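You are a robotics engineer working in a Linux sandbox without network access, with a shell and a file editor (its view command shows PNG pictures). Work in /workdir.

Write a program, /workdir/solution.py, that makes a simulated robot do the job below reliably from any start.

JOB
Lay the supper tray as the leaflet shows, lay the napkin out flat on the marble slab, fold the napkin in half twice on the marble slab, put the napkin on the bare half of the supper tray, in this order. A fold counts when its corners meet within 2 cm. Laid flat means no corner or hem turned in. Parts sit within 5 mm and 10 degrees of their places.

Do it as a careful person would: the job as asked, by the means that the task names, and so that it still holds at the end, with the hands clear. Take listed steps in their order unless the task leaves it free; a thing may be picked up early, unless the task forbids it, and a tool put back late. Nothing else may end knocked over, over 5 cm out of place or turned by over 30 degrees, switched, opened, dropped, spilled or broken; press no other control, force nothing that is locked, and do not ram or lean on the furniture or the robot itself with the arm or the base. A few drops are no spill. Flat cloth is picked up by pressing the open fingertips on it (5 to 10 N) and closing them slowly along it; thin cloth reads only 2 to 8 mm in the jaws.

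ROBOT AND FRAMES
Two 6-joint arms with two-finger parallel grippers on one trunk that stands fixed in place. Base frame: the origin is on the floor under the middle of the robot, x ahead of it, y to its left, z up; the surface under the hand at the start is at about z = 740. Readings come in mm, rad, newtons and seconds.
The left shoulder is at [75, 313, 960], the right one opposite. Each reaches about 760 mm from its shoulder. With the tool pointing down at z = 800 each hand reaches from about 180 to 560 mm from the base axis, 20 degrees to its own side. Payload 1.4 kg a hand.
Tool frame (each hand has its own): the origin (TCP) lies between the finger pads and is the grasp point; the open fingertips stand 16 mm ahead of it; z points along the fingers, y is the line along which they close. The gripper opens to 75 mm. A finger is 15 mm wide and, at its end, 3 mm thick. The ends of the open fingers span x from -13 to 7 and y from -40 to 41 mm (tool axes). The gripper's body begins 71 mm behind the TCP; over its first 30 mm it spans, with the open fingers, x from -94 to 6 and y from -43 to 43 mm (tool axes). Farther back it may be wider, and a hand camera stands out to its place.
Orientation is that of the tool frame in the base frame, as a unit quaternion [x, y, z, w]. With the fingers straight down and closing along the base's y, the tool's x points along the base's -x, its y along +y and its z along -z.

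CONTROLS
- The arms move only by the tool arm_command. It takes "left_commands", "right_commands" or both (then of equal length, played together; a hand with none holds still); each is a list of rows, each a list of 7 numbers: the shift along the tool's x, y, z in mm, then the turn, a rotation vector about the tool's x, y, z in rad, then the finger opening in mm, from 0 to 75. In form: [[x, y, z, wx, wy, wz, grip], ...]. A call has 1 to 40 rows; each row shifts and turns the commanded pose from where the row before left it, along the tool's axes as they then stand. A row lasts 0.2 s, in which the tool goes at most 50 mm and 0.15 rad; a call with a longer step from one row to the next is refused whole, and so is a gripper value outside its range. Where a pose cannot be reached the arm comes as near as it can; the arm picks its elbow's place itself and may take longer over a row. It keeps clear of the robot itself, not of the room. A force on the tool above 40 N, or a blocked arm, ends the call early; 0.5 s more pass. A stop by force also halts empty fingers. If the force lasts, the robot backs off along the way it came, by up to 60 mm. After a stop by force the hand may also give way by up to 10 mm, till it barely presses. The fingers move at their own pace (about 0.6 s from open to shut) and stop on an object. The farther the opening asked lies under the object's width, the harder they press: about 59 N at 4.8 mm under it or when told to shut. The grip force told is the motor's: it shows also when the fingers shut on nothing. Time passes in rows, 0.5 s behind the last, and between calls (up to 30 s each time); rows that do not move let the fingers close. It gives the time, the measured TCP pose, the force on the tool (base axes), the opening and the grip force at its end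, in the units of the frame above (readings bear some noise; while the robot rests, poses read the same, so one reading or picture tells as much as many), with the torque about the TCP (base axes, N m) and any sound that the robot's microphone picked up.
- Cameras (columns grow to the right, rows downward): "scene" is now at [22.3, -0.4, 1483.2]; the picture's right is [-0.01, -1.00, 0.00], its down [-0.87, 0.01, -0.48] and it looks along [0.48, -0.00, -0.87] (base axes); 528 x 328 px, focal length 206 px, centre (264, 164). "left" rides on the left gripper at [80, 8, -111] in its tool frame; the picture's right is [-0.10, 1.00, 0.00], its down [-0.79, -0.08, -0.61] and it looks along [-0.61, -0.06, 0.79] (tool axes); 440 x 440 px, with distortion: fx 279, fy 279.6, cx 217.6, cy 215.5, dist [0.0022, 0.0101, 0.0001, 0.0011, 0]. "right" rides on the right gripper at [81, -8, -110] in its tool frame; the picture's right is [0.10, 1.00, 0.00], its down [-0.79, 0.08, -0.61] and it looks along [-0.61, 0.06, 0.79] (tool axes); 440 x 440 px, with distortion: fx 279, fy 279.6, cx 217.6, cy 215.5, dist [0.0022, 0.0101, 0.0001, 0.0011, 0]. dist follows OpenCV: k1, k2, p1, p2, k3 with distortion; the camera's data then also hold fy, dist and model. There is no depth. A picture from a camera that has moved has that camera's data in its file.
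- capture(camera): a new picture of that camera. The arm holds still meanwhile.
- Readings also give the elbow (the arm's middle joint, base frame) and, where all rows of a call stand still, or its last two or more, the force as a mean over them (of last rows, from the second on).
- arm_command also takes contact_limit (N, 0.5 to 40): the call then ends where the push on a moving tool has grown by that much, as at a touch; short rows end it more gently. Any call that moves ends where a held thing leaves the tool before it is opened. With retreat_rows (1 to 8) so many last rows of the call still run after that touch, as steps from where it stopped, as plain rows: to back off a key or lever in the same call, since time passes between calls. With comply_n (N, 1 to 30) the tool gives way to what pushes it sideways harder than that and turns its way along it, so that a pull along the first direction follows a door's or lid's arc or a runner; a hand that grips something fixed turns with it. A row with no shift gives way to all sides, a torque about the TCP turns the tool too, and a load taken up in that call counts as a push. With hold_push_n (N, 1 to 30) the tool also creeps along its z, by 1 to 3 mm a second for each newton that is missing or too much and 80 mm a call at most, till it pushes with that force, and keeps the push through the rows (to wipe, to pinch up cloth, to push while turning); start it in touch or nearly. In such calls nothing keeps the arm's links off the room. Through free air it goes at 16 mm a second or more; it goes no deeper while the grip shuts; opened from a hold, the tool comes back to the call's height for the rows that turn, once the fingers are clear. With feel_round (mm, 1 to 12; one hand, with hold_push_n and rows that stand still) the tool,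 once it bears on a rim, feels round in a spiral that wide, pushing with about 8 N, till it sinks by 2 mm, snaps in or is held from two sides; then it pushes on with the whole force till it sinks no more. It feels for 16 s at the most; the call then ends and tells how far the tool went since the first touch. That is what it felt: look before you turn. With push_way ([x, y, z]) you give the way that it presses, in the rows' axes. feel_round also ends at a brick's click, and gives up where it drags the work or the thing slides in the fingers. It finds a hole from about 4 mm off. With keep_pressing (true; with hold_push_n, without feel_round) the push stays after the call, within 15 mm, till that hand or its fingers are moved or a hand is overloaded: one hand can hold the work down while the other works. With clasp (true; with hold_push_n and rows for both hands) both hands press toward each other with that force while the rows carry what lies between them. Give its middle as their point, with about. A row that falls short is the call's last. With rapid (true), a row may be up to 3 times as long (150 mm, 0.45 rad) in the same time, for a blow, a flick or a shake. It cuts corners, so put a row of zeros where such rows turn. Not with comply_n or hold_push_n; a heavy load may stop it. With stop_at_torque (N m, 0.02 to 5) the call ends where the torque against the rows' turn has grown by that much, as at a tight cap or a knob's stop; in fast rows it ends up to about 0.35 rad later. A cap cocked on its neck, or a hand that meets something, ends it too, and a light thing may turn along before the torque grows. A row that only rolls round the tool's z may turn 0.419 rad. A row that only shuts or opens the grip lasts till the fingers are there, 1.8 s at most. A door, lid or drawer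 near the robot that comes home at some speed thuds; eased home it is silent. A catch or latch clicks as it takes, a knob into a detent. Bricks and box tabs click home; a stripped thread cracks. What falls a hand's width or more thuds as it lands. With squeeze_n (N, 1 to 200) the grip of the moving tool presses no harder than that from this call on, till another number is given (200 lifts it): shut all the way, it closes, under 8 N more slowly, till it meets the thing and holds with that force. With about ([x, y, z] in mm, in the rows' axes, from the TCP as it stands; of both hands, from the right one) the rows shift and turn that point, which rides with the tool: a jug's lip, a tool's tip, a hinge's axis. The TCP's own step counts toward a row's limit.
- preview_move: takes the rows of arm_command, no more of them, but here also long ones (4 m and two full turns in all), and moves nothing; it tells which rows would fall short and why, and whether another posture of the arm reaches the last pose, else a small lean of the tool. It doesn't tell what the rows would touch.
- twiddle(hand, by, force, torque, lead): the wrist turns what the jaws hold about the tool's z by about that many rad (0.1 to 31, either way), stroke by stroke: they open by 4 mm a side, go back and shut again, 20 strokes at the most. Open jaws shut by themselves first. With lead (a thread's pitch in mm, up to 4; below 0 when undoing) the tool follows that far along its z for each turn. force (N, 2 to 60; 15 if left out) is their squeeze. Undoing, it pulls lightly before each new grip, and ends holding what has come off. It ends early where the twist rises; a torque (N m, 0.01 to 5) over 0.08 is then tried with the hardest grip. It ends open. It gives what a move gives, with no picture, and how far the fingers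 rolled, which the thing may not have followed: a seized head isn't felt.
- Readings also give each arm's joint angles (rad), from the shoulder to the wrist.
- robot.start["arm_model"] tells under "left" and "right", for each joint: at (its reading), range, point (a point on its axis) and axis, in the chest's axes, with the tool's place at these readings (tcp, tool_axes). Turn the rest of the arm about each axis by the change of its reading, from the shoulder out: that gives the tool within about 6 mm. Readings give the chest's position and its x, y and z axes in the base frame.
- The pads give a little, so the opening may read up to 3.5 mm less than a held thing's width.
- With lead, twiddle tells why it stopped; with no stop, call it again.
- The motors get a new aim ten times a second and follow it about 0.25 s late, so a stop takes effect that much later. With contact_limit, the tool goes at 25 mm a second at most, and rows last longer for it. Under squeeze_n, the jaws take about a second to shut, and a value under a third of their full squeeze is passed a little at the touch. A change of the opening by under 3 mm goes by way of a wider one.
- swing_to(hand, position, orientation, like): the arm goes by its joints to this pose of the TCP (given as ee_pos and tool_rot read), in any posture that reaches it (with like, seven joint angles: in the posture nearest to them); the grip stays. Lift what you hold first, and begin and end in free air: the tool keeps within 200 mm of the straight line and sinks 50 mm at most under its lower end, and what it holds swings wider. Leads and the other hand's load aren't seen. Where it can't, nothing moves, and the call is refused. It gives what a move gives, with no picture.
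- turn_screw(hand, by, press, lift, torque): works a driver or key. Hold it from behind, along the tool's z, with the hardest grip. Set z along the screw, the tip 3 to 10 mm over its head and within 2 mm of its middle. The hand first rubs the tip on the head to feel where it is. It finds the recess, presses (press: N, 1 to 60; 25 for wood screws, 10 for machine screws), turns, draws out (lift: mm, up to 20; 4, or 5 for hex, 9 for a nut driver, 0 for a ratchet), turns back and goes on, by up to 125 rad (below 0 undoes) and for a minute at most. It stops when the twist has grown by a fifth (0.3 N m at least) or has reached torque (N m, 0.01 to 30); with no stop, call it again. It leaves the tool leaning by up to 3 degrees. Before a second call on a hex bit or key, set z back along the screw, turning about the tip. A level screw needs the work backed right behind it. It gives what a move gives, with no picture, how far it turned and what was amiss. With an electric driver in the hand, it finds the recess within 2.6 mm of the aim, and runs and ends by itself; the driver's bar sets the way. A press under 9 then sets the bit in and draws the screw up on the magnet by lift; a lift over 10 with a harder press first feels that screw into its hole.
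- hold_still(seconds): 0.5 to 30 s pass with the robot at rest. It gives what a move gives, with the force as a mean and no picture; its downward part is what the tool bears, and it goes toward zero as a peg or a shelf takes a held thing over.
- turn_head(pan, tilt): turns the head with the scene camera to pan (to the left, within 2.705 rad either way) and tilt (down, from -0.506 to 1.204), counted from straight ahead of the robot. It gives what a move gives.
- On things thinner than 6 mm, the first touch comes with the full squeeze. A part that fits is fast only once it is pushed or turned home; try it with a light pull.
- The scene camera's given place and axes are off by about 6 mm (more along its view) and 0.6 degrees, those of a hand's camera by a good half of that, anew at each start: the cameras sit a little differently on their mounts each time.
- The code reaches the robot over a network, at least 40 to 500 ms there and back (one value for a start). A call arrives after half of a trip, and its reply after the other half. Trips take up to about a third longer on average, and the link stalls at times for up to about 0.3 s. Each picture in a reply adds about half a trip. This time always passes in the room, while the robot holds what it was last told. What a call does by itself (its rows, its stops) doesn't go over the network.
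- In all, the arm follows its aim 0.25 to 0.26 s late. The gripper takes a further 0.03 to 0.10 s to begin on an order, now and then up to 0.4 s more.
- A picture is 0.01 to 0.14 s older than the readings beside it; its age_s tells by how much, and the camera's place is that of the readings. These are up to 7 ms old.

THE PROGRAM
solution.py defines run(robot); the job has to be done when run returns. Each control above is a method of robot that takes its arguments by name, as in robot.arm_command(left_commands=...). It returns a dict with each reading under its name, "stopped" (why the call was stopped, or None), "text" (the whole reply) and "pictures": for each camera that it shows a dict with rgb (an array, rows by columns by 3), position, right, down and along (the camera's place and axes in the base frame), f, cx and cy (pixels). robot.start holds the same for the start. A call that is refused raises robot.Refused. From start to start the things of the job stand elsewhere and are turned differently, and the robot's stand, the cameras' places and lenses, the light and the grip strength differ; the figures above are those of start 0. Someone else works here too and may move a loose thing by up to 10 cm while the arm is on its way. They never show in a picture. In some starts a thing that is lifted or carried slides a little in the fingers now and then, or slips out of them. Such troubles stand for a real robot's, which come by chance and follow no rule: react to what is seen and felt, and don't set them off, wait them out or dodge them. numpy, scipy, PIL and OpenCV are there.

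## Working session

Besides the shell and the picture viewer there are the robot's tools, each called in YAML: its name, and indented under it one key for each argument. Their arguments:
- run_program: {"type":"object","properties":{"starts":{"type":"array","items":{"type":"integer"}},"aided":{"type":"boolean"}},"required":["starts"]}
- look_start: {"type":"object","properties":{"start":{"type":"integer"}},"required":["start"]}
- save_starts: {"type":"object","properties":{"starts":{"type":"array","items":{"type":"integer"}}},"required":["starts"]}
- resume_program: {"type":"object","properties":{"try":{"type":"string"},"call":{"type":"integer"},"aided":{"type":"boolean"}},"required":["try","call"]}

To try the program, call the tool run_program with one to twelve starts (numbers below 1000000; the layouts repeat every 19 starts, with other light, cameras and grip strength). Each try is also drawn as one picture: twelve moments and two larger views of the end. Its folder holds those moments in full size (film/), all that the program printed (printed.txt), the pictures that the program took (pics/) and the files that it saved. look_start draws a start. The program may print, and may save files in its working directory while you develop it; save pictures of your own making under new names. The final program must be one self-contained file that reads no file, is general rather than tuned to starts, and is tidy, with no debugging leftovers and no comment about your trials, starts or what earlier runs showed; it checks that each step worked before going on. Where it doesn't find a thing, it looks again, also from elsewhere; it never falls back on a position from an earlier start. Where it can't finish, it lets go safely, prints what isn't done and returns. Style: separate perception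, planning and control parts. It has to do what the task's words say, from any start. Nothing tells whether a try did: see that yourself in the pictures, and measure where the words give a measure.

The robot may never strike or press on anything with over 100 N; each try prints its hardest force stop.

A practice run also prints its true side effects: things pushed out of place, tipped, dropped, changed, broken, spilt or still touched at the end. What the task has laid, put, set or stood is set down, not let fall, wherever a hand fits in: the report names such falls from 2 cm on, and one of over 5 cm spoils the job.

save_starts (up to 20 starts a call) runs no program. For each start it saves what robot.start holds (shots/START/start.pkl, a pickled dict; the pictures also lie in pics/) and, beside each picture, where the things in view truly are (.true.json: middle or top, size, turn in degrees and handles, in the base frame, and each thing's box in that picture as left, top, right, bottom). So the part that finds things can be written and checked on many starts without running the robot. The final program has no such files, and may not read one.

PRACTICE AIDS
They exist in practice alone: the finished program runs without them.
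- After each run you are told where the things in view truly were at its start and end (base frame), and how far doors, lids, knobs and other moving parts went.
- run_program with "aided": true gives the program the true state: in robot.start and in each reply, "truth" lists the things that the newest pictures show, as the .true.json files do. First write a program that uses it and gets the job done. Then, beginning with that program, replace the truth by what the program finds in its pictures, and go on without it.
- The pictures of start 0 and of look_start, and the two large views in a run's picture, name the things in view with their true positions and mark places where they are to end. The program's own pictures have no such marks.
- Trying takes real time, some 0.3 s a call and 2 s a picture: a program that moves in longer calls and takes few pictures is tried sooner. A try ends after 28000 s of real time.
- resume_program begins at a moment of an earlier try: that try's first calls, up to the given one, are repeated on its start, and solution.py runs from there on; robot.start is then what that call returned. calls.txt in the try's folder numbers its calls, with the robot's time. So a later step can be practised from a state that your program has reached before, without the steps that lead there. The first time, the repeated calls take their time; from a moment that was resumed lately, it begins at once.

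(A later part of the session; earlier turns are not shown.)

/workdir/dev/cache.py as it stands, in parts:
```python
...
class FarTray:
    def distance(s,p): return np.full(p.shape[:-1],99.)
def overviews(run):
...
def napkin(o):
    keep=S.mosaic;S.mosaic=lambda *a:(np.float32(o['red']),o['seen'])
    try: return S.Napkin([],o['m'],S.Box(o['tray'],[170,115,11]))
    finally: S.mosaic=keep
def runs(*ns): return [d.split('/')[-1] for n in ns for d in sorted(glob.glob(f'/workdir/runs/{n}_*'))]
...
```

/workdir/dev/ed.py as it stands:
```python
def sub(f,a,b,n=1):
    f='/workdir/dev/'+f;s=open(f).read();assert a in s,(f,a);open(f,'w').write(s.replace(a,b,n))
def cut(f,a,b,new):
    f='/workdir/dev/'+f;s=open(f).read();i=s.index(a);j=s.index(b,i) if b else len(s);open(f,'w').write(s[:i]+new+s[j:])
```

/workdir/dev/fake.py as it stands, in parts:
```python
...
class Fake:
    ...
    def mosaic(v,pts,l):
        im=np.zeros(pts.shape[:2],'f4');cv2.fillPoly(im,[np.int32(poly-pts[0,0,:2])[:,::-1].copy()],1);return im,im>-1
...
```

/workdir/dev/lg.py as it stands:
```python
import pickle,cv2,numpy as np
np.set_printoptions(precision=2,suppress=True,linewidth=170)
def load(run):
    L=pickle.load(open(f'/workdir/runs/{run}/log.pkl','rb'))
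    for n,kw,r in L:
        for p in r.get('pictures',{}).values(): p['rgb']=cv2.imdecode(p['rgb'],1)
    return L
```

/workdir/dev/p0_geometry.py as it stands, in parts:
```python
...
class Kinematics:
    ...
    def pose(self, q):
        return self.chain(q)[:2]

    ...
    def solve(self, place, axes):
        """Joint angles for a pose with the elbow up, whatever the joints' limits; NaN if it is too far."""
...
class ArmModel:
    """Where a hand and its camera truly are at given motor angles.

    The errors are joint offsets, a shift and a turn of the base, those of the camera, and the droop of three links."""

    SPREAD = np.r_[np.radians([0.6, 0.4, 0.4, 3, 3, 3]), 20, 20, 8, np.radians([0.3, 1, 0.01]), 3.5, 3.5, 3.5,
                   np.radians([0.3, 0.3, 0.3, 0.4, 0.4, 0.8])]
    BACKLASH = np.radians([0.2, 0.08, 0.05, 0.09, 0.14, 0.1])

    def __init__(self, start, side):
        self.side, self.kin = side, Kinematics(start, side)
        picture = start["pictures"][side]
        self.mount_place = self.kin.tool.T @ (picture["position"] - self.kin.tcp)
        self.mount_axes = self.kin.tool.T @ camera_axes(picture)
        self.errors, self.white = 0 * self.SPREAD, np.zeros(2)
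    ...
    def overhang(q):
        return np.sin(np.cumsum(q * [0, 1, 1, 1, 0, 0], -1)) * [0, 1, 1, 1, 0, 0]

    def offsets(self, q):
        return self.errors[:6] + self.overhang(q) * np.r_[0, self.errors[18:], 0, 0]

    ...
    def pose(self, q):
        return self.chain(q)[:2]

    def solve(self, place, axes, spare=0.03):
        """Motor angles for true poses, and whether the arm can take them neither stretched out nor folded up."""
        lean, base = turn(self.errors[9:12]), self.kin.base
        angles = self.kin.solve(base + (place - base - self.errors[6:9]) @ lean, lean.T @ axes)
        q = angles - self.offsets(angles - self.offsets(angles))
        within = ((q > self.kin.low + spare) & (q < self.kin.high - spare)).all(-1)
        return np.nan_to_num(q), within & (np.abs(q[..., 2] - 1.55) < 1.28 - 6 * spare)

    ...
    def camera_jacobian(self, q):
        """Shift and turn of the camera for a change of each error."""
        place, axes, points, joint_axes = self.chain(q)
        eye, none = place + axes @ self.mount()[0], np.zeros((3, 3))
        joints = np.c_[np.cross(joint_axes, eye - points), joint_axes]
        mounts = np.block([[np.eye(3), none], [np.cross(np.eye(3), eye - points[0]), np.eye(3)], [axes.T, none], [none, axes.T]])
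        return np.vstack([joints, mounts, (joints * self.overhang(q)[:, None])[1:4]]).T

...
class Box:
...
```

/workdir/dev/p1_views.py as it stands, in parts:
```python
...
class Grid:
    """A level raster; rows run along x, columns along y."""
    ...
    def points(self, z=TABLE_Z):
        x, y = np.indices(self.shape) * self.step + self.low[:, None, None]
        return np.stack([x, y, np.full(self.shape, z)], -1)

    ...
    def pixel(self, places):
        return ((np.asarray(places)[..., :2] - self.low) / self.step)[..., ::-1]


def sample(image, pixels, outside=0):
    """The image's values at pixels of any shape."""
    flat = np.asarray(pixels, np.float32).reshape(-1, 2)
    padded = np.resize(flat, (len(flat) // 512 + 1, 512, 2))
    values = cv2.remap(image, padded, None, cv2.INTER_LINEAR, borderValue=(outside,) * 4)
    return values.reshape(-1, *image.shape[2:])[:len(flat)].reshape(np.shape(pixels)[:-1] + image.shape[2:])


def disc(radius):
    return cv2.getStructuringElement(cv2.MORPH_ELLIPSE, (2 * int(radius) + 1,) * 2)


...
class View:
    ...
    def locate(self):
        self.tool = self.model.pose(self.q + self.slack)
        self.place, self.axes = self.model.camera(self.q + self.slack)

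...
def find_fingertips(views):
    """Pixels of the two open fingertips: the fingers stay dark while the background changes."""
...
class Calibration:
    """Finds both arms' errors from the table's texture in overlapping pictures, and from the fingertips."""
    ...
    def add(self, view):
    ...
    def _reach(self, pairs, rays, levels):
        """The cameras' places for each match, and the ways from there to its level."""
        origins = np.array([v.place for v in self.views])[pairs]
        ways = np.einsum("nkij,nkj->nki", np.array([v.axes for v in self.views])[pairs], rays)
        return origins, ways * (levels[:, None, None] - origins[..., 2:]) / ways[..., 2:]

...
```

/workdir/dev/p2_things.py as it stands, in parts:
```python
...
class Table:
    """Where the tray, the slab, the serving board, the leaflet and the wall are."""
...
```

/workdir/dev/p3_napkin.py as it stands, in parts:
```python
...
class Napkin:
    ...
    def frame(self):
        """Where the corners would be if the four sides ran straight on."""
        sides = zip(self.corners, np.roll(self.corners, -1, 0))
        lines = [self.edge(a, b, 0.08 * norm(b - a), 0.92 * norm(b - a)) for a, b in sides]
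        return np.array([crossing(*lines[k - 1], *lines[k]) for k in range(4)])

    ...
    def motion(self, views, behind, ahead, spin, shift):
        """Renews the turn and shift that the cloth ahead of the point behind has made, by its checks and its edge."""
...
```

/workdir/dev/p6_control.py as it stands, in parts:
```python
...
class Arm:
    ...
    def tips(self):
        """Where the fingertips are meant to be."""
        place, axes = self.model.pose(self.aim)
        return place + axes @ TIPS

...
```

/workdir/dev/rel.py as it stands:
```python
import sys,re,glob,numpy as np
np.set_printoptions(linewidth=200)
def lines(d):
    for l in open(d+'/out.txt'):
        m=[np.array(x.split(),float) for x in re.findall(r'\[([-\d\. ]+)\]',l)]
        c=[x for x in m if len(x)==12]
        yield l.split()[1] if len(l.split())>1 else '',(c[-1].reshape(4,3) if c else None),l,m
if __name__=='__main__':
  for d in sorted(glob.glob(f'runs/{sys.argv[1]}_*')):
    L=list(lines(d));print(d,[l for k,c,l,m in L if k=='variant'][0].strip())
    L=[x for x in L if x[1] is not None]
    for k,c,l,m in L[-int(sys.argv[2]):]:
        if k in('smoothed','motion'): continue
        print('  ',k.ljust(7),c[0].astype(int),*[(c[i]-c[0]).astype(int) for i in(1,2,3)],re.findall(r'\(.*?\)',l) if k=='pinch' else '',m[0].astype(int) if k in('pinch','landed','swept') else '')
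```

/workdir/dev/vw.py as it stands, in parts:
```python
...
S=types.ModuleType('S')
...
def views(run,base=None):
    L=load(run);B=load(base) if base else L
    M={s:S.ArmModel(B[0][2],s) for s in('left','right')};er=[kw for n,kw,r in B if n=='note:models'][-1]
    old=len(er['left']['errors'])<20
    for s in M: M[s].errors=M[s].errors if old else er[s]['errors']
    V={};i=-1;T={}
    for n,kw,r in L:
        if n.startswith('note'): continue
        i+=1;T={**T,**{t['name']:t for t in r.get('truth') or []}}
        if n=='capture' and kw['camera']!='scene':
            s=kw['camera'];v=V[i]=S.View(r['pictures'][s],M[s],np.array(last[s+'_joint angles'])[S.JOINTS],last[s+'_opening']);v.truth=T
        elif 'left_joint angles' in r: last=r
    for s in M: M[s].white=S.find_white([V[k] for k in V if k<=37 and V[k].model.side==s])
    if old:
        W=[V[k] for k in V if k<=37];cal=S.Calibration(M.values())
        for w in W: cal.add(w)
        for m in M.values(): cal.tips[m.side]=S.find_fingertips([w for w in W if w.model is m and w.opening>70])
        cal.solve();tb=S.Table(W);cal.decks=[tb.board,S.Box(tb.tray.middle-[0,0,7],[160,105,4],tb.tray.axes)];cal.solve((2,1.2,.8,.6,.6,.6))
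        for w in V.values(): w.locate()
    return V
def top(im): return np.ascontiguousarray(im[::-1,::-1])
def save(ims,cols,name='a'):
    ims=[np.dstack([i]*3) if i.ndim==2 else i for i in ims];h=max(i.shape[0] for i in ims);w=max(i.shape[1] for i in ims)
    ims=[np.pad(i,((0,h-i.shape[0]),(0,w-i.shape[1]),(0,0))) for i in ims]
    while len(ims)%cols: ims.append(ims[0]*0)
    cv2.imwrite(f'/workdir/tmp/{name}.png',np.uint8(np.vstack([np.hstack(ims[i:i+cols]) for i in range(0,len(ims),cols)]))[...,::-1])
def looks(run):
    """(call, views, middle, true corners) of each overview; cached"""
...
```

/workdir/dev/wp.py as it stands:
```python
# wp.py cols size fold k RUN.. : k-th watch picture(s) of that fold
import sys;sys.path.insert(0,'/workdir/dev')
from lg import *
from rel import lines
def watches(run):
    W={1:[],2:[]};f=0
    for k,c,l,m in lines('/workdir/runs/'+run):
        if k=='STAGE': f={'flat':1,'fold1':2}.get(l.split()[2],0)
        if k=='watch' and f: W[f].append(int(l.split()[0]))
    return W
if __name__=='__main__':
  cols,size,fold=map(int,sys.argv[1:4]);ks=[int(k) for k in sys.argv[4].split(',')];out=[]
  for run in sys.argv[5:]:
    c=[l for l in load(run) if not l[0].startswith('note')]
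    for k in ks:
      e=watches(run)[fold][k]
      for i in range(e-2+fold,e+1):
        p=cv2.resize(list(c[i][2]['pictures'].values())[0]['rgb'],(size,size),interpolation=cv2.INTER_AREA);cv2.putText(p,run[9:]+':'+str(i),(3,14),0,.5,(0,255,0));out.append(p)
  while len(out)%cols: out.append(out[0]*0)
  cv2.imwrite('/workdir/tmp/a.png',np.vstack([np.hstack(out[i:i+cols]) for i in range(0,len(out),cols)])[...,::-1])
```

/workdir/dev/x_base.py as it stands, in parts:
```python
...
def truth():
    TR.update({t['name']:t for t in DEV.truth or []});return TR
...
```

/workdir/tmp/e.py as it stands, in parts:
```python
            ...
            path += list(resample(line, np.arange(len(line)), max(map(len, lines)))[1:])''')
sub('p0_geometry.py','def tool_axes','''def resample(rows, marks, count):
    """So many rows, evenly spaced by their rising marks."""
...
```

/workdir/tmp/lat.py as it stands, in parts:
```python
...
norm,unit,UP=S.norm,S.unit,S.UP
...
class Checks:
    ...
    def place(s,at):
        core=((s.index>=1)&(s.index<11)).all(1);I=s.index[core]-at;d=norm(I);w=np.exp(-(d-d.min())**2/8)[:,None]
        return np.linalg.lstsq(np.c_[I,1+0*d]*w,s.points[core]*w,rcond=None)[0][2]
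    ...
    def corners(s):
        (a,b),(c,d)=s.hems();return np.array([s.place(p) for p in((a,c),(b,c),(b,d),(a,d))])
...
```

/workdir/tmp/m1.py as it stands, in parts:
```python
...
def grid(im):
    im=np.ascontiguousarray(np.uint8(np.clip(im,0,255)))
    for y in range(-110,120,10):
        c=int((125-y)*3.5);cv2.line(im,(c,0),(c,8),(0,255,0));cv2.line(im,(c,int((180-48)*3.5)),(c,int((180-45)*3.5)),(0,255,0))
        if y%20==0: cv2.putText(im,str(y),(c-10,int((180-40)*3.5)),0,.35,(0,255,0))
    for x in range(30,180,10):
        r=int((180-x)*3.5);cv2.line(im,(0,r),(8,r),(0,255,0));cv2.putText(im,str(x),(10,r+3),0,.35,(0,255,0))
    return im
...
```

View /workdir/tmp/a.png

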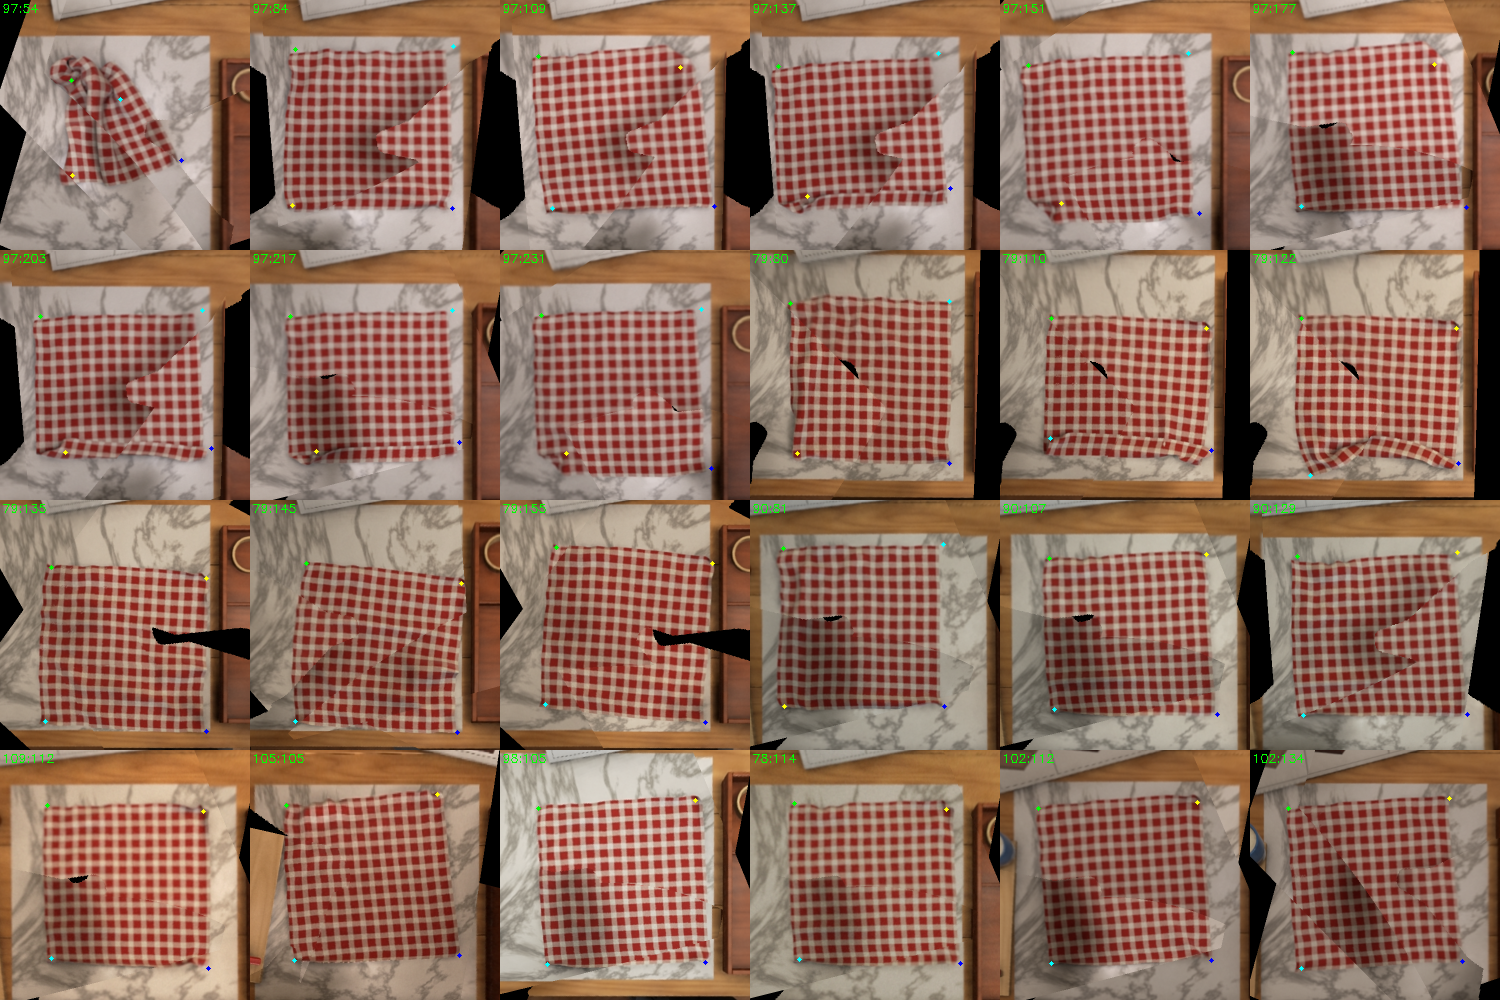

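```bash
cd /workdir && cat > tmp/off.py <<'E'
import sys;sys.path.insert(0,'/workdir/dev')
from cache import *
np.set_printoptions(precision=1,suppress=True,linewidth=200)
for run in sys.argv[1:]:
    V=views(run);ms=list({v.model.side:v.model for v in V.values()}.values());cal=S.Calibration(ms);c=[l for l in load(run) if not l[0].startswith('note')]
    for k in V:
        if k<=37: cal.add(V[k])
    n=len(cal.views)
    for i,vs,m,C,o in looks(run)[:8]:
        for v in vs:
            cal.pairs,cal.rays=[],[];cal.add(v);k=[k for k in V if np.allclose(V[k].q,v.q) and k<=i][-1]
            if cal.pairs:
                p=np.array(cal.pairs);h=sum(cal._reach(p,np.array(cal.rays),np.full(len(p),740.)));d=(h[:,0]-h[:,1])[:,:2]
                print(run,k,len(p),np.median(d,0),d.std(0),'q',np.degrees(v.q).round(),'age',list(c[k][2]['pictures'].values())[0].get('age_s'),'dq',np.degrees(np.array(c[k][2].get('left_joint angles',[0]*7))[S.JOINTS]-v.q) if 'left_joint angles' in c[k][2] else (list(c[k][2]['pictures'].values())[0]['position']-(v.model.kin.pose(v.q)[0]+v.model.kin.pose(v.q)[1]@v.model.mount_place)))
            del cal.views[n:],cal.features[n:]
E
python3 tmp/off.py 035_start97 035_start90
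```

```text
035_start97 40 400 [0.1 3.4] [1.7 1.3] q [ 30.  25.  85.  80. 115. -66.] age 0.053 dq [ 0.8 -1.5 -0.3]
035_start97 42 362 [ 1.3 -0.5] [1.6 1.3] q [  2.  11.  94.  73.  89. -37.] age 0.056 dq [ 0.5 -0.6 -0.7]
035_start97 52 348 [0.  4.3] [1.7 1.3] q [ 30.  25.  85.  80. 115. -66.] age 0.057 dq [ 0.7 -1.2  0.1]
035_start97 54 225 [ 1.2 -0.8] [1.5 1.2] q [  2.  11.  94.  73.  88. -37.] age 0.049 dq [ 0.9 -0.6 -0.1]
035_start97 82 58 [ 3.2 -0.4] [4.2 6.2] q [-46. -16. 121.  74.  52.  49.] age 0.046 dq [-1.2 -0.6 -1. ]
035_start97 84 14 [-3.6  1.4] [0.8 0.4] q [  9.  15.  91.  78. 102. -69.] age 0.044 dq [ 0.6 -1.6 -0.1]
035_start97 135 166 [ 6.1 -2.2] [2.2 1.6] q [-10. -35. 126.  63.  74.  91.] age 0.024 dq [-1.3 -0.7 -1. ]
035_start97 137 111 [-0.2  3.9] [2.  5.7] q [  9.  14.  92.  78. 102. -69.] age 0.036 dq [ 0.9 -1.4 -0.2]
035_start97 149 40 [5.2 3.1] [1.7 1.6] q [  33.   -8.  107.   70.  116. -109.] age 0.046 dq [-0.  -1.8 -0.1]
035_start97 151 41 [-0.3  2.3] [2.1 1.8] q [ 45.   6. 109.  74. 113.  -9.] age 0.055 dq [ 0.6 -1.  -0.1]
035_start97 177 69 [-0.5  0.4] [0.9 1. ] q [-12.   3. 104.  72.  88.   9.] age 0.049 dq [-0.4 -0.2 -0.1]
035_start97 201 32 [ 8.7 -1.1] [1.7 1.4] q [-10. -35. 126.  63.  74.  91.] age 0.053 dq [-1.1 -1.  -1.1]
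035_start97 203 120 [0.1 2.7] [2.  5.6] q [ 10.  14.  91.  78. 102. -69.] age 0.051 dq [ 0.9 -1.5 -0.1]
035_start90 40 618 [2.6 5.5] [1.6 1.5] q [  35.   -7.  105.   72.  118. -107.] age 0.092 dq [ 1.5 -0.3  0.5]
035_start90 42 462 [0.2 2. ] [1.4 1.4] q [ 47.   5. 109.  75. 114.  -9.] age 0.081 dq [0.8 0.2 0.4]
035_start90 52 462 [2.2 4.4] [1.6 1.4] q [ 35.   9. 105.  66. 119. -85.] age 0.1 dq [ 1.7 -0.7  0. ]
035_start90 54 334 [-0.4  3.5] [1.4 1.4] q [ 41.   7. 107.  72. 115. -16.] age 0.099 dq [0.9 0.1 0.4]
035_start90 79 105 [3.5 0.7] [1.5 1.7] q [-29.   0.  98.  78.  60.  90.] age 0.083 dq [ 0.6 -0.9  0.4]
035_start90 81 164 [ 0.8 -0.4] [1.6 1.4] q [ -9.   3. 102.  72.  90.  10.] age 0.089 dq [ 0.1 -0.1 -0.2]
035_start90 107 30 [-0.5 -0.9] [1.1 1.8] q [ -9.   4. 102.  72.  90.  11.] age 0.093 dq [-0.3  0.   0.3]
035_start90 127 40 [ 2.7 -1. ] [1.8 1.4] q [-44. -20. 121.  74.  54.  49.] age 0.096 dq [ 0.2 -0.8 -0.4]
035_start90 129 43 [-1.8  5.8] [1.5 2. ] q [ 11.  16.  88.  79. 103. -69.] age 0.088 dq [ 1.6 -0.1  0.7]
035_start90 137 18 [1.1 4.1] [1.2 0.9] q [  36.   -7.  104.   72.  118. -107.] age 0.092 dq [ 1.4 -1.2 -0.2]
035_start90 171 477 [-0.9 -0.9] [1.3 1.4] q [  8.   6. 100.  72.  89.  27.] age 0.093 dq [ 0.3 -0.5 -0. ]
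035_start90 173 201 [ 2.4 -2.5] [1.3 1.1] q [-18.  26.  73.  80.  75.  81.] age 0.088 dq [ 0.1 -0.7  0.2]
035_start90 185 431 [-0.4 -0. ] [1.4 1.5] q [  8.   5. 100.  72.  90.  27.] age 0.113 dq [ 0.2 -0.   0.3]
035_start90 187 218 [ 2.6 -2.5] [1.3 1.1] q [-18.  27.  73.  80.  75.  81.] age 0.102 dq [ 0.  -0.7  0. ]
```

```bash
cd /workdir && cat > tmp/z.py <<'E'
from lat import *
ims=[]
for r,call in(('035_start97',84),('035_start90',139)):
    i,vs,m,C,o=[l for l in looks(r) if l[0]==call][0];g=S.Grid(m-240,m+240);V=views(r)
    for w in [[v] for v in vs]+[[V[k] for k in V if k<=37]]:
        im=np.uint8(S.mosaic(w,g.points(741),lambda v:v.rgb)[0])
        for p in C: cv2.circle(im,tuple(np.int32(g.pixel(p))),2,(0,0,255),-1)
        im[::80]=im[:,::80]=(0,255,0);ims.append(top(im));print(np.degrees(w[0].q),w[0].place)
save(ims,3)
E
cd tmp; python3 z.py
```

```text
[-46.1 -16.2 121.3  73.9  52.1  48.8] [ 210.9  310.7 1138.2]
[  9.3  14.7  91.   78.1 101.9 -68.8] [ 371.   384.2 1107.5]
[44.8 16.3 85.2 78.9 90.   0.4] [ 228.9 -144.8 1099.5]
[  35.7   -7.   104.3   71.5  117.9 -107.1] [ 375.8  239.6 1182. ]
[ 47.6   5.  108.3  74.9 113.7  -8.5] [ 203.3  225.2 1082. ]
[45.2 16.  85.  78.9 90.2  0.6] [ 221.2 -142.8 1096.2]
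```

View /workdir/tmp/a.png

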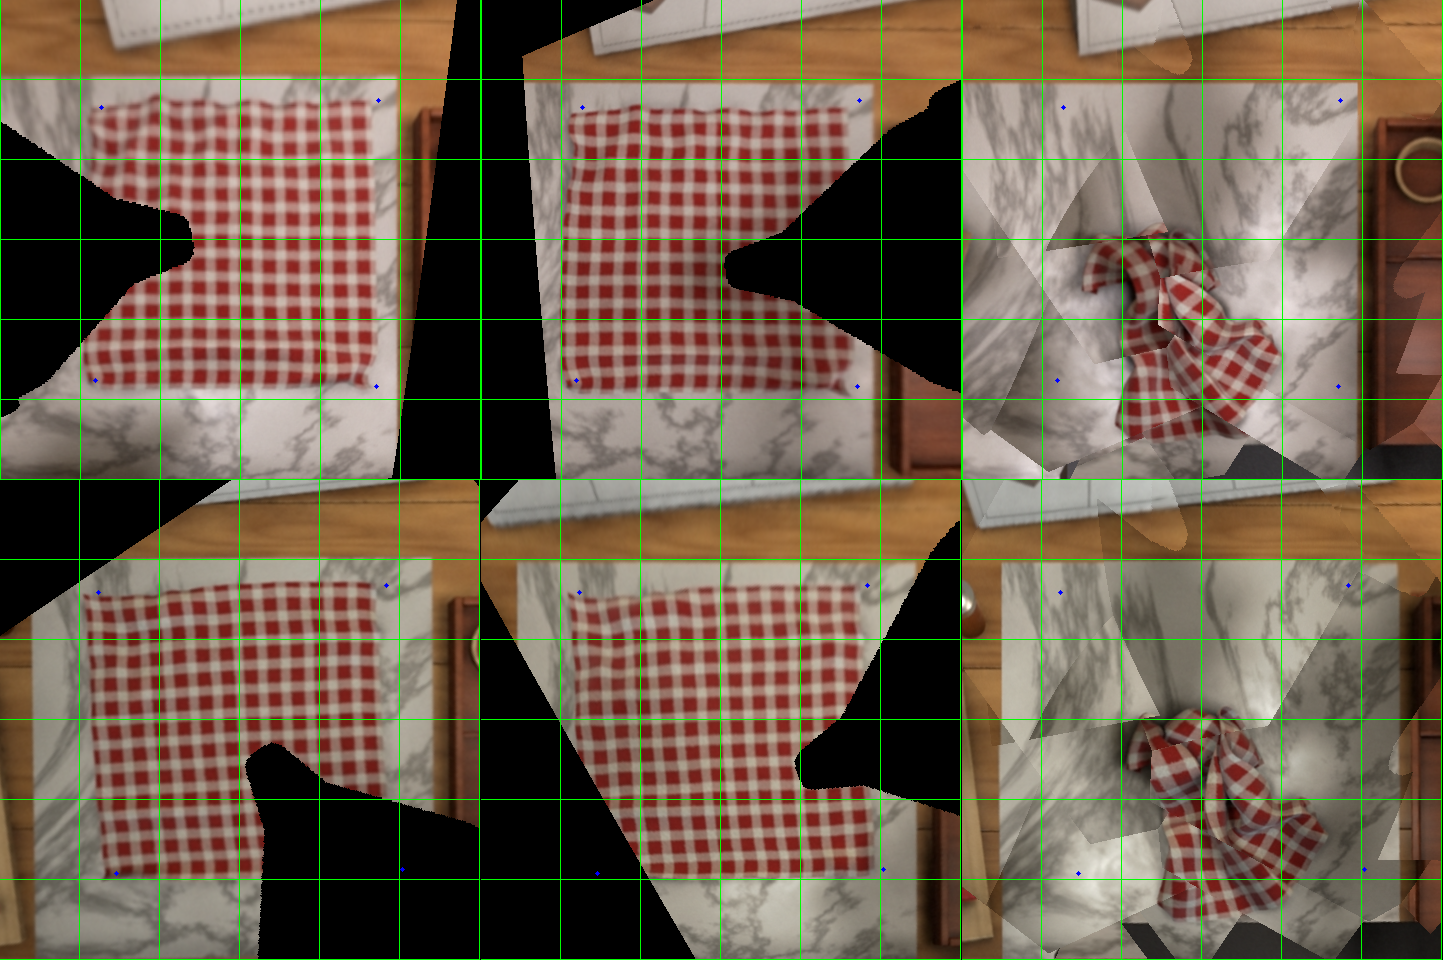

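```bash
cd /workdir/dev && python3 - <<'E'
from ed import *
sub('p0_geometry.py','0.4, 0.4, 0.8])]','0.4, 0.4, 0.8, 1.5])]')
sub('p0_geometry.py','droop of three links','droop of four links')
sub('p0_geometry.py','''        return np.sin(np.cumsum(q * [0, 1, 1, 1, 0, 0], -1)) * [0, 1, 1, 1, 0, 0]
''','''        pitch = np.cumsum(q * [0, 1, 1, 1, 0, 0], -1)
        return np.sin(pitch) * [0, 1, 1, 1, 0, 0] + np.cos(pitch) * np.cos(q) * [0, 0, 0, 0, 1, 0]
''')
sub('p0_geometry.py','self.errors[18:], 0, 0]','self.errors[18:], 0]')
sub('p0_geometry.py','[:, None])[1:4]]','[:, None])[1:5]]')
sub('vw.py',"else er[s]['errors']","else np.r_[er[s]['errors'],0][:22]")
E
cd ..; cat > tmp/dr.py <<'E'
import sys;sys.path.insert(0,'/workdir/dev')
from cache import *
np.set_printoptions(precision=2,suppress=True,linewidth=200)
D=[]
for run in sys.argv[2:]:
    V=views(run);ms=list({v.model.side:v.model for v in V.values()}.values());cal=S.Calibration(ms)
    W=[V[k] for k in V if k<=37]
    for v in W: cal.add(v)
    for m in ms: cal.tips[m.side]=S.find_fingertips([w for w in W if w.model is m and w.opening>70])
    tb=S.Table(W);cal.decks=[tb.board,S.Box(tb.tray.middle-[0,0,7],[160,105,4],tb.tray.axes)]
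    n=len(cal.views);qs=[]
    for i,vs,m,C,o in looks(run):
        for v in vs:
            if all(abs(v.q-q).max()>.15 for q in qs) and o<.6: qs.append(v.q);v.model=ms[1];cal.add(v)
    e=ms[1].errors.copy();r=cal.solve((8,4,2,1.2,.8,.6,.6,.6))
    print(run,round(r,2),np.degrees(e[18:]),np.degrees(ms[1].errors[18:]),'R',np.degrees(ms[0].errors[18:]),np.degrees([v.slack for v in cal.views[n:]]).std(0),flush=True)
E
(python3 tmp/dr.py a 035_start{97,90,78,79} & python3 tmp/dr.py b 035_start{83,84,86,98}; wait)
```

```text
035_start97 0.23 [0.69 0.03 0.4  0.  ] [ 0.39 -0.    1.02 -0.64] R [ 0.25  0.15  1.34 -0.  ] [0.08 0.02 0.02 0.06 0.   0.02]
035_start83 0.22 [0.59 0.04 0.7  0.  ] [ 0.4  -0.05  1.14 -0.62] R [ 0.29 -0.04  0.93 -1.05] [0.1  0.01 0.01 0.06 0.02 0.04]
035_start90 0.19 [0.57 0.08 0.81 0.  ] [ 0.45 -0.08  1.25 -0.85] R [ 0.17  0.01  0.93 -0.84] [0.09 0.02 0.02 0.07 0.05 0.04]
035_start84 0.26 [0.64 0.09 0.69 0.  ] [ 0.33  0.02  1.31 -0.76] R [ 0.24  0.08  1.13 -0.76] [0.13 0.02 0.02 0.05 0.04 0.05]
035_start86 0.22 [0.88 0.1  0.58 0.  ] [ 0.46 -0.12  1.32 -0.85] R [ 0.37  0.16  1.33 -0.56] [0.09 0.02 0.01 0.07 0.06 0.06]
035_start78 0.26 [0.5  0.13 0.47 0.  ] [ 0.3   0.04  1.17 -0.62] R [ 0.06  0.14  1.   -0.57] [0.11 0.02 0.03 0.06 0.06 0.05]
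035_start79 0.19 [0.49 0.04 0.52 0.  ] [ 0.41  0.26  1.15 -0.65] R [ 0.06  0.04  0.59 -0.51] [0.09 0.03 0.02 0.07 0.03 0.04]
035_start98 0.14 [ 0.59 -0.02  0.28  0.  ] [ 0.33  0.11  1.07 -0.58] R [ 0.25  0.04  0.79 -1.13] [0.11 0.03 0.03 0.06 0.04 0.07]
```

```bash
cd /workdir/dev && python3 - <<'E'
from ed import *
sub('p0_geometry.py','0.4, 0.4, 0.8, 1.5])]','0.1, 0.12, 0.15, 0.12])]\n    DROOP = np.radians([0.37, 0.04, 1.18, -0.69])')
sub('p0_geometry.py','np.r_[0, self.errors[18:], 0]','np.r_[0, self.DROOP + self.errors[18:], 0]')
sub('vw.py',"else np.r_[er[s]['errors'],0][:22]","else er[s]['errors']")
sub('vw.py',"<20","<22")
sub('vw.py',"    if old:\n","    cf=f'/workdir/tmp/e_{run}.pkl'\n    if old and os.path.exists(cf):\n        for s,e in pickle.load(open(cf,'rb')).items(): M[s].errors=e\n        for w in V.values(): w.locate()\n    elif old:\n")
sub('vw.py',"        for w in V.values(): w.locate()\n    return V","        for w in V.values(): w.locate()\n        pickle.dump({s:M[s].errors for s in M},open(cf,'wb'))\n    return V")
E
cd ..; grep -n "errors\[" dev/p[2-9]*.py; rm tmp/o_*; (python3 dev/cache.py 033 029 & python3 dev/cache.py 034 035; wait);python3 tmp/off.py 035_start97 | cut -c1-50; python3 tmp/lat.py 034 035
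```

```text
035_start97 40 403 [-0.5  0.4] [1.2 1.1] q [ 30.  
035_start97 42 331 [ 1.6 -0.9] [1.5 1.1] q [  2.  
035_start97 52 341 [-0.2  1.2] [1.1 1.1] q [ 30.  
035_start97 54 247 [ 1.1 -1.1] [1.3 1.1] q [  2.  
035_start97 82 60 [1.2 1.9] [2.4 6.4] q [-46. -16.
035_start97 84 28 [-2.2 -0.1] [1.4 1.5] q [  9.  1
035_start97 109 12 [-1.1 -0.3] [0.3 0.4] q [ 10.  
035_start97 135 121 [0.2 0. ] [1.2 1.3] q [-10. -3
035_start97 137 110 [-0.7  1.2] [1.2 1.4] q [  9. 
035_start97 149 28 [1.3 1. ] [1.4 1.3] q [  33.   
035_start97 151 34 [-1.3  0.3] [1.4 1.2] q [ 45.  
035_start97 175 12 [-30.4  13.9] [13.2  4.4] q [-3
035_start97 177 66 [-0.1  0.6] [0.9 1.2] q [-12.  
035_start97 201 33 [1.6 3.3] [2.  1.8] q [-10. -35
035_start97 203 124 [-0.4  0.8] [1.2 1.6] q [ 10. 
4_start10 144 152 [ 0 47  0 78] g [-1.7 -5. ] [-2 -5 10 -6 -2  5 -6  6] z [12 21  3 16] fr [ 2  3  1  4 -5  4  4  5] [ 7  9 15  9]
4_start13 144 158 [ 0 80  0 84] g [ 1.3 -1. ] [-6  4  9 -9  3  1 -6  4] z [ 7 18  1 13] fr [ 6  1 -2  4 -2  2  4 -1] [6 8 5 7]
4_start14 144 154 [ 0 45  0 78] g [-4.3  8.5] [-1 -4  2 -1  3  5 -3  0] z [ 7  7  5 13] fr [ 2  2  0  0 -7  0  3 -1] [6 7 6 8]
4_start17 144 154 [ 0 74  0 78] g [-2.4  1.7] [-1 -1  2 -1  2  2 -3  1] z [ 4 10  3 12] fr [ 5  1  5  3 -2 -1  4  2] [6 8 5 8]
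4_start2 144 161 [ 0 71  0 86] g [-4.6  8.4] [ 1 -3  5 -3  0  4 -5  2] z [ 1 16  4 14] fr [ 2  2  3  2 -6  1  3  1] [6 3 3 4]
4_start21 144 150 [ 0 57  0 80] g [-3.2  8.1] [ 1  0  6 -1 -1  2 -6 -1] z [ 4 10  9 13] fr [ 1  0 -1  1 -3  1  3  2] [4 8 2 7]
4_start26 144 153 [ 0 66  0 66] g [-4.  4.] [ 1  0  8  0 -3 -1 -6  1] z [ 2  8  5 15] fr [ 1 -1  4  0 -2 -2  3 -1] [4 5 1 7]
4_start27 144 162 [ 0 68  0 85] g [-0.   6.6] [ -3  -2  15  -3  -2   6 -10  -2] z [ 1 19  6 17] fr [ 2  0  0  3 -2 -1  3  1] [5 7 6 7]
4_start3 144 158 [ 0 79  0 80] g [-3.   0.5] [ 0 -2  4 -2 -1  1 -3  3] z [ 1 13  8 14] fr [ 3  0  3  2 -2  2  7  1] [ 6  4  0 10]
4_start7 144 164 [ 0 86  0 88] g [0.1 6.9] [-5  0  2 -7  7  6 -4  1] z [ 3 14 17 14] fr [ 2  3  5  0 -4  2  5  1] [ 6  2 10  6]
4_start8 144 156 [ 0 61  0 82] g [-1.9  1.1] [-4 -2  3 -4  2  6 -2  0] z [ 1  9  3 12] fr [ 4  1  0  2 -2 -4 -1  1] [7 8 6 4]
5_start102 144 160 [ 0 75  0 86] g [0.3 2.8] [ 0 -2  5  0  1  1 -6  1] z [ 2 13  2 13] fr [ 1  0  2  3  0 -5  0  0] [4 5 7 3]
5_start103 144 152 [ 0 57  0 73] g [-0.1  5.4] [-1 -4  6 -3 -6  5  2  3] z [ 6 12 11 12] fr [ 3  1 -1  2  1  1  1  2] [4 7 5 3]
5_start105 143 160 [ 0 68  0 85] g [-3.2  2.9] [-2  2  5  2 -2 -4 -1  0] z [ 1  8  3 13] fr [2 1 3 2 2 3 2 1] [5 6 2 4]
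5_start109 144 149 [ 0 70  0 74] g [-5.   5.1] [-1 -2  8 -1 -1  0 -6  3] z [ 1 16  1 15] fr [6 1 2 3 1 2 6 1] [6 5 3 6]
5_start78 144 152 [ 0 64  0 75] g [-6.7  7. ] [ 0 -4 10 -1 -4  3 -6  3] z [ 1 17  2 14] fr [ 4  4  5  4 -4  2  4  1] [5 7 2 6]
5_start79 143 156 [ 0 76  0 84] g [1.1 4.2] [-3  0  9 -8  2  6 -8  2] z [ 6 14 10 15] fr [-2 -1  2  1  2 -3  3  3] [4 8 7 5]
5_start83 144 159 [ 0 70  0 81] g [4.5 3.5] [-4 -2 13 -7 -2  6 -7  3] z [ 3 24  4 13] fr [ 2  1  2  0 -4  0  4 -1] [4 4 6 7]
5_start84 144 160 [ 0 63  0 84] g [-3.8  2.8] [  1  -1  11  -4  -1   5 -12   0] z [ 5 18  5 16] fr [ 5  2 -5  2  1  2  7  1] [ 6  8  4 11]
5_start86 144 149 [ 0 66  0 77] g [1.3 1.9] [ 0 -2  5 -7  0  5 -4  4] z [12 20  7 13] fr [ 0 -2  3  3 -4 -1  1  0] [2 5 7 6]
5_start90 144 148 [ 0 63  0 74] g [-5.2  7.3] [-2 -2 10  1 -1  2 -6 -1] z [ 1  8  6 15] fr [ 2  3  3  4 -2  0  5  5] [6 8 0 7]
5_start98 144 154 [ 0 80  0 77] g [ 0.3 -0.5] [-1 -5  2 -3  5  5 -6  3] z [ 1 13  1 14] fr [ 2  4  1  3 -4  0  6  1] [6 7 9 9]
```

```bash
cd /workdir && cat > tmp/pk.py <<'E'
from lat import *
for r in runs('034','035'):
    for o in overviews(r):
        if o['stage']=='flat':
            N=napkin(o);L=Checks(N);red=np.float32(o['red']);red-=np.median(red[o['seen']&(abs(red)<.15)])
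            pk=S.sample(red,N.grid.pixel(np.array([L.place((i+.5,j)) for i in range(1,10) for j in range(1,10)])))
            hp=S.sample(red,N.grid.pixel(np.array([L.place((j,-.42)) for j in range(1,10)])))
            th=[S.sample(red,N.grid.pixel(np.array([L.place((11.85+e,j)) for e in(-.3,-.15,0,.15)]))).max() for j in range(12)]
            m=np.zeros(red.shape,'u1');cv2.fillPoly(m,[np.int32(N.grid.pixel(L.corners()))],1);ring=(cv2.dilate(m,S.disc(35))>cv2.dilate(m,S.disc(12)))&o['seen']&(S.Box(o['tray'],[170,115,11]).distance(N.grid.points())>14)
            print(r,(np.percentile(pk,[5,50,95])*100).round(),np.median(hp).round(2),(np.percentile(th,[0,50])*100).round(),(np.percentile(red[ring],[50,95,99.9])*100).round(),red.max().round(2))
E
cat > tmp/mo.py <<'E'
from lat import *
from wp import watches
from rel import lines
for r in runs('035'):
    O=overviews(r);W=watches(r)
    if not W[1]: continue
    V=views(r);txt=r
    for f in(1,2):
        o=[o for o in O if o['call']<W[f][0]][-1];N=napkin(o);F=N.frame();ahead=unit(F[1]+F[2]-F[0]-F[3]) if f==1 else unit(F[3]+F[2]-F[0]-F[1])
        for d,k in(((1,2),(0,1)) if f==1 else((0,2),)):
            mo=np.eye(3),-62*ahead*(f==1);j=norm((o['C']-F[k])[:,:2]).argmin();txt+=' |'
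            for e in W[f][:3]:
                v=V[e-d];mo=N.motion([v],v.tool[0]+v.tool[1]@S.TIPS,ahead,*mo);true=np.array(v.truth['napkin']['own_corners'])[j]-o['C'][j]
                txt+=str((mo[0]@F[k]+mo[1]-F[k]-true)[:2].round().astype(int))
    print(txt)
E
cd tmp; python3 pk.py & python3 mo.py > mo.txt; wait; cat mo.txt
```

```text
034_start10 [17. 18. 20.] 0.15 [24. 44.] [-0.  2.  5.] 1.22
034_start13 [12. 13. 17.] 0.12 [58. 70.] [ 0.  1. 98.] 1.27
034_start14 [16. 18. 20.] 0.17 [23. 40.] [-1.  1.  2.] 1.2
034_start17 [16. 18. 19.] 0.15 [34. 66.] [-1.  1.  7.] 1.23
034_start2 [15. 17. 18.] 0.14 [22. 77.] [-1. -0.  1.] 1.17
034_start21 [14. 16. 19.] 0.16 [22. 50.] [-1.  1.  2.] 1.14
034_start26 [10. 12. 15.] 0.17 [ 3. 79.] [-1.  0.  1.] 1.17
034_start27 [15. 17. 18.] 0.15 [22. 65.] [-1.  2.  7.] 1.18
034_start3 [17. 18. 20.] 0.22 [50. 70.] [-1.  1.  3.] 1.16
034_start7 [15. 17. 19.] 0.16 [50. 88.] [-1.  1.  3.] 1.25
034_start8 [16. 18. 20.] 0.14 [20. 56.] [  0.   2. 113.] 1.26
035_start102 [16. 18. 19.] 0.14 [42. 75.] [-0.  1.  2.] 1.35
035_start103 [14. 17. 20.] 0.18 [14. 53.] [-1.  1. 24.] 1.3
035_start105 [15. 17. 19.] 0.2 [ 7. 86.] [-0.  2.  3.] 1.27
035_start109 [15. 17. 18.] 0.17 [38. 63.] [-1.  1.  2.] 1.19
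035_start78 [13. 14. 16.] 0.11 [ 9. 66.] [-3. -0.  1.] 1.22
035_start79 [15. 17. 18.] 0.2 [42. 79.] [-1.  0.  2.] 1.2
035_start83 [16. 17. 19.] 0.18 [21. 72.] [-0.  1.  3.] 1.25
035_start84 [16. 18. 20.] 0.16 [23. 67.] [-1.  2. 36.] 1.22
035_start86 [13. 15. 17.] 0.14 [19. 64.] [-0.  1.  2.] 1.19
035_start90 [16. 18. 19.] 0.15 [20. 60.] [-1.  0.  1.] 1.18
035_start98 [12. 13. 16.] 0.12 [48. 73.] [-1.  0.  1.] 1.16
035_start102 |[1 1][3 1][ 2 -1] |[-3 -3][-1 -4][-2  1] |[ 1 -1][-2  1][-1  3]
035_start103 |[-4  4][-1  1][-1  1] |[ 2 -3][ 0 -4][ 0 -3] |[-1  0][0 0][ 1 -1]
035_start105 |[ 1 -2][ 2 -1][ 4 -2] |[-1 -6][ 1 -6][ 0 -3] |[2 0][ 6 -3][ 1 -2]
035_start109 |[1 1][ 2 -2][ 3 -2] |[-1 -4][-1 -4][-1  2] |[ 1 -1][0 0][-1  1]
035_start78 |[2 1][2 1][2 1] |[-2 -4][ 2 -4][ 1 -4] |[ 1 -2][0 1][0 3]
035_start79 |[ 2 -3][2 0][ 1 -2] |[-2 -2][ 0 -1][-1  3] |[ 0 -1][ 4 -4][ 1 -2]
035_start83 |[-1 -1][-4  1][-2 -1] |[-4 -6][-2 -4][-16   4] |[3 0][ 2 -2][1 1]
035_start84 |[  0 -19][  3 -19][  5 -18] |[-2 -2][6 3][4 3] |[ 2 -2][ 2 -2][ 4 -2]
035_start86 |[0 1][-1  2][-1  2] |[ 0 -1][ 3 -3][ 1 -2] |[0 0][ 1 -2][-1  1]
035_start90 |[1 1][ 2 -2][ 2 -2] |[ 0 -7][ 1 -6][-1 -9] |[-1  0][1 0][0 2]
035_start98 |[ 26 -19][ -1 -21][-18 -22] |[21 -5][ 1 -2][ 0 -4] |[0 0][-1 -1][-2  1]
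```

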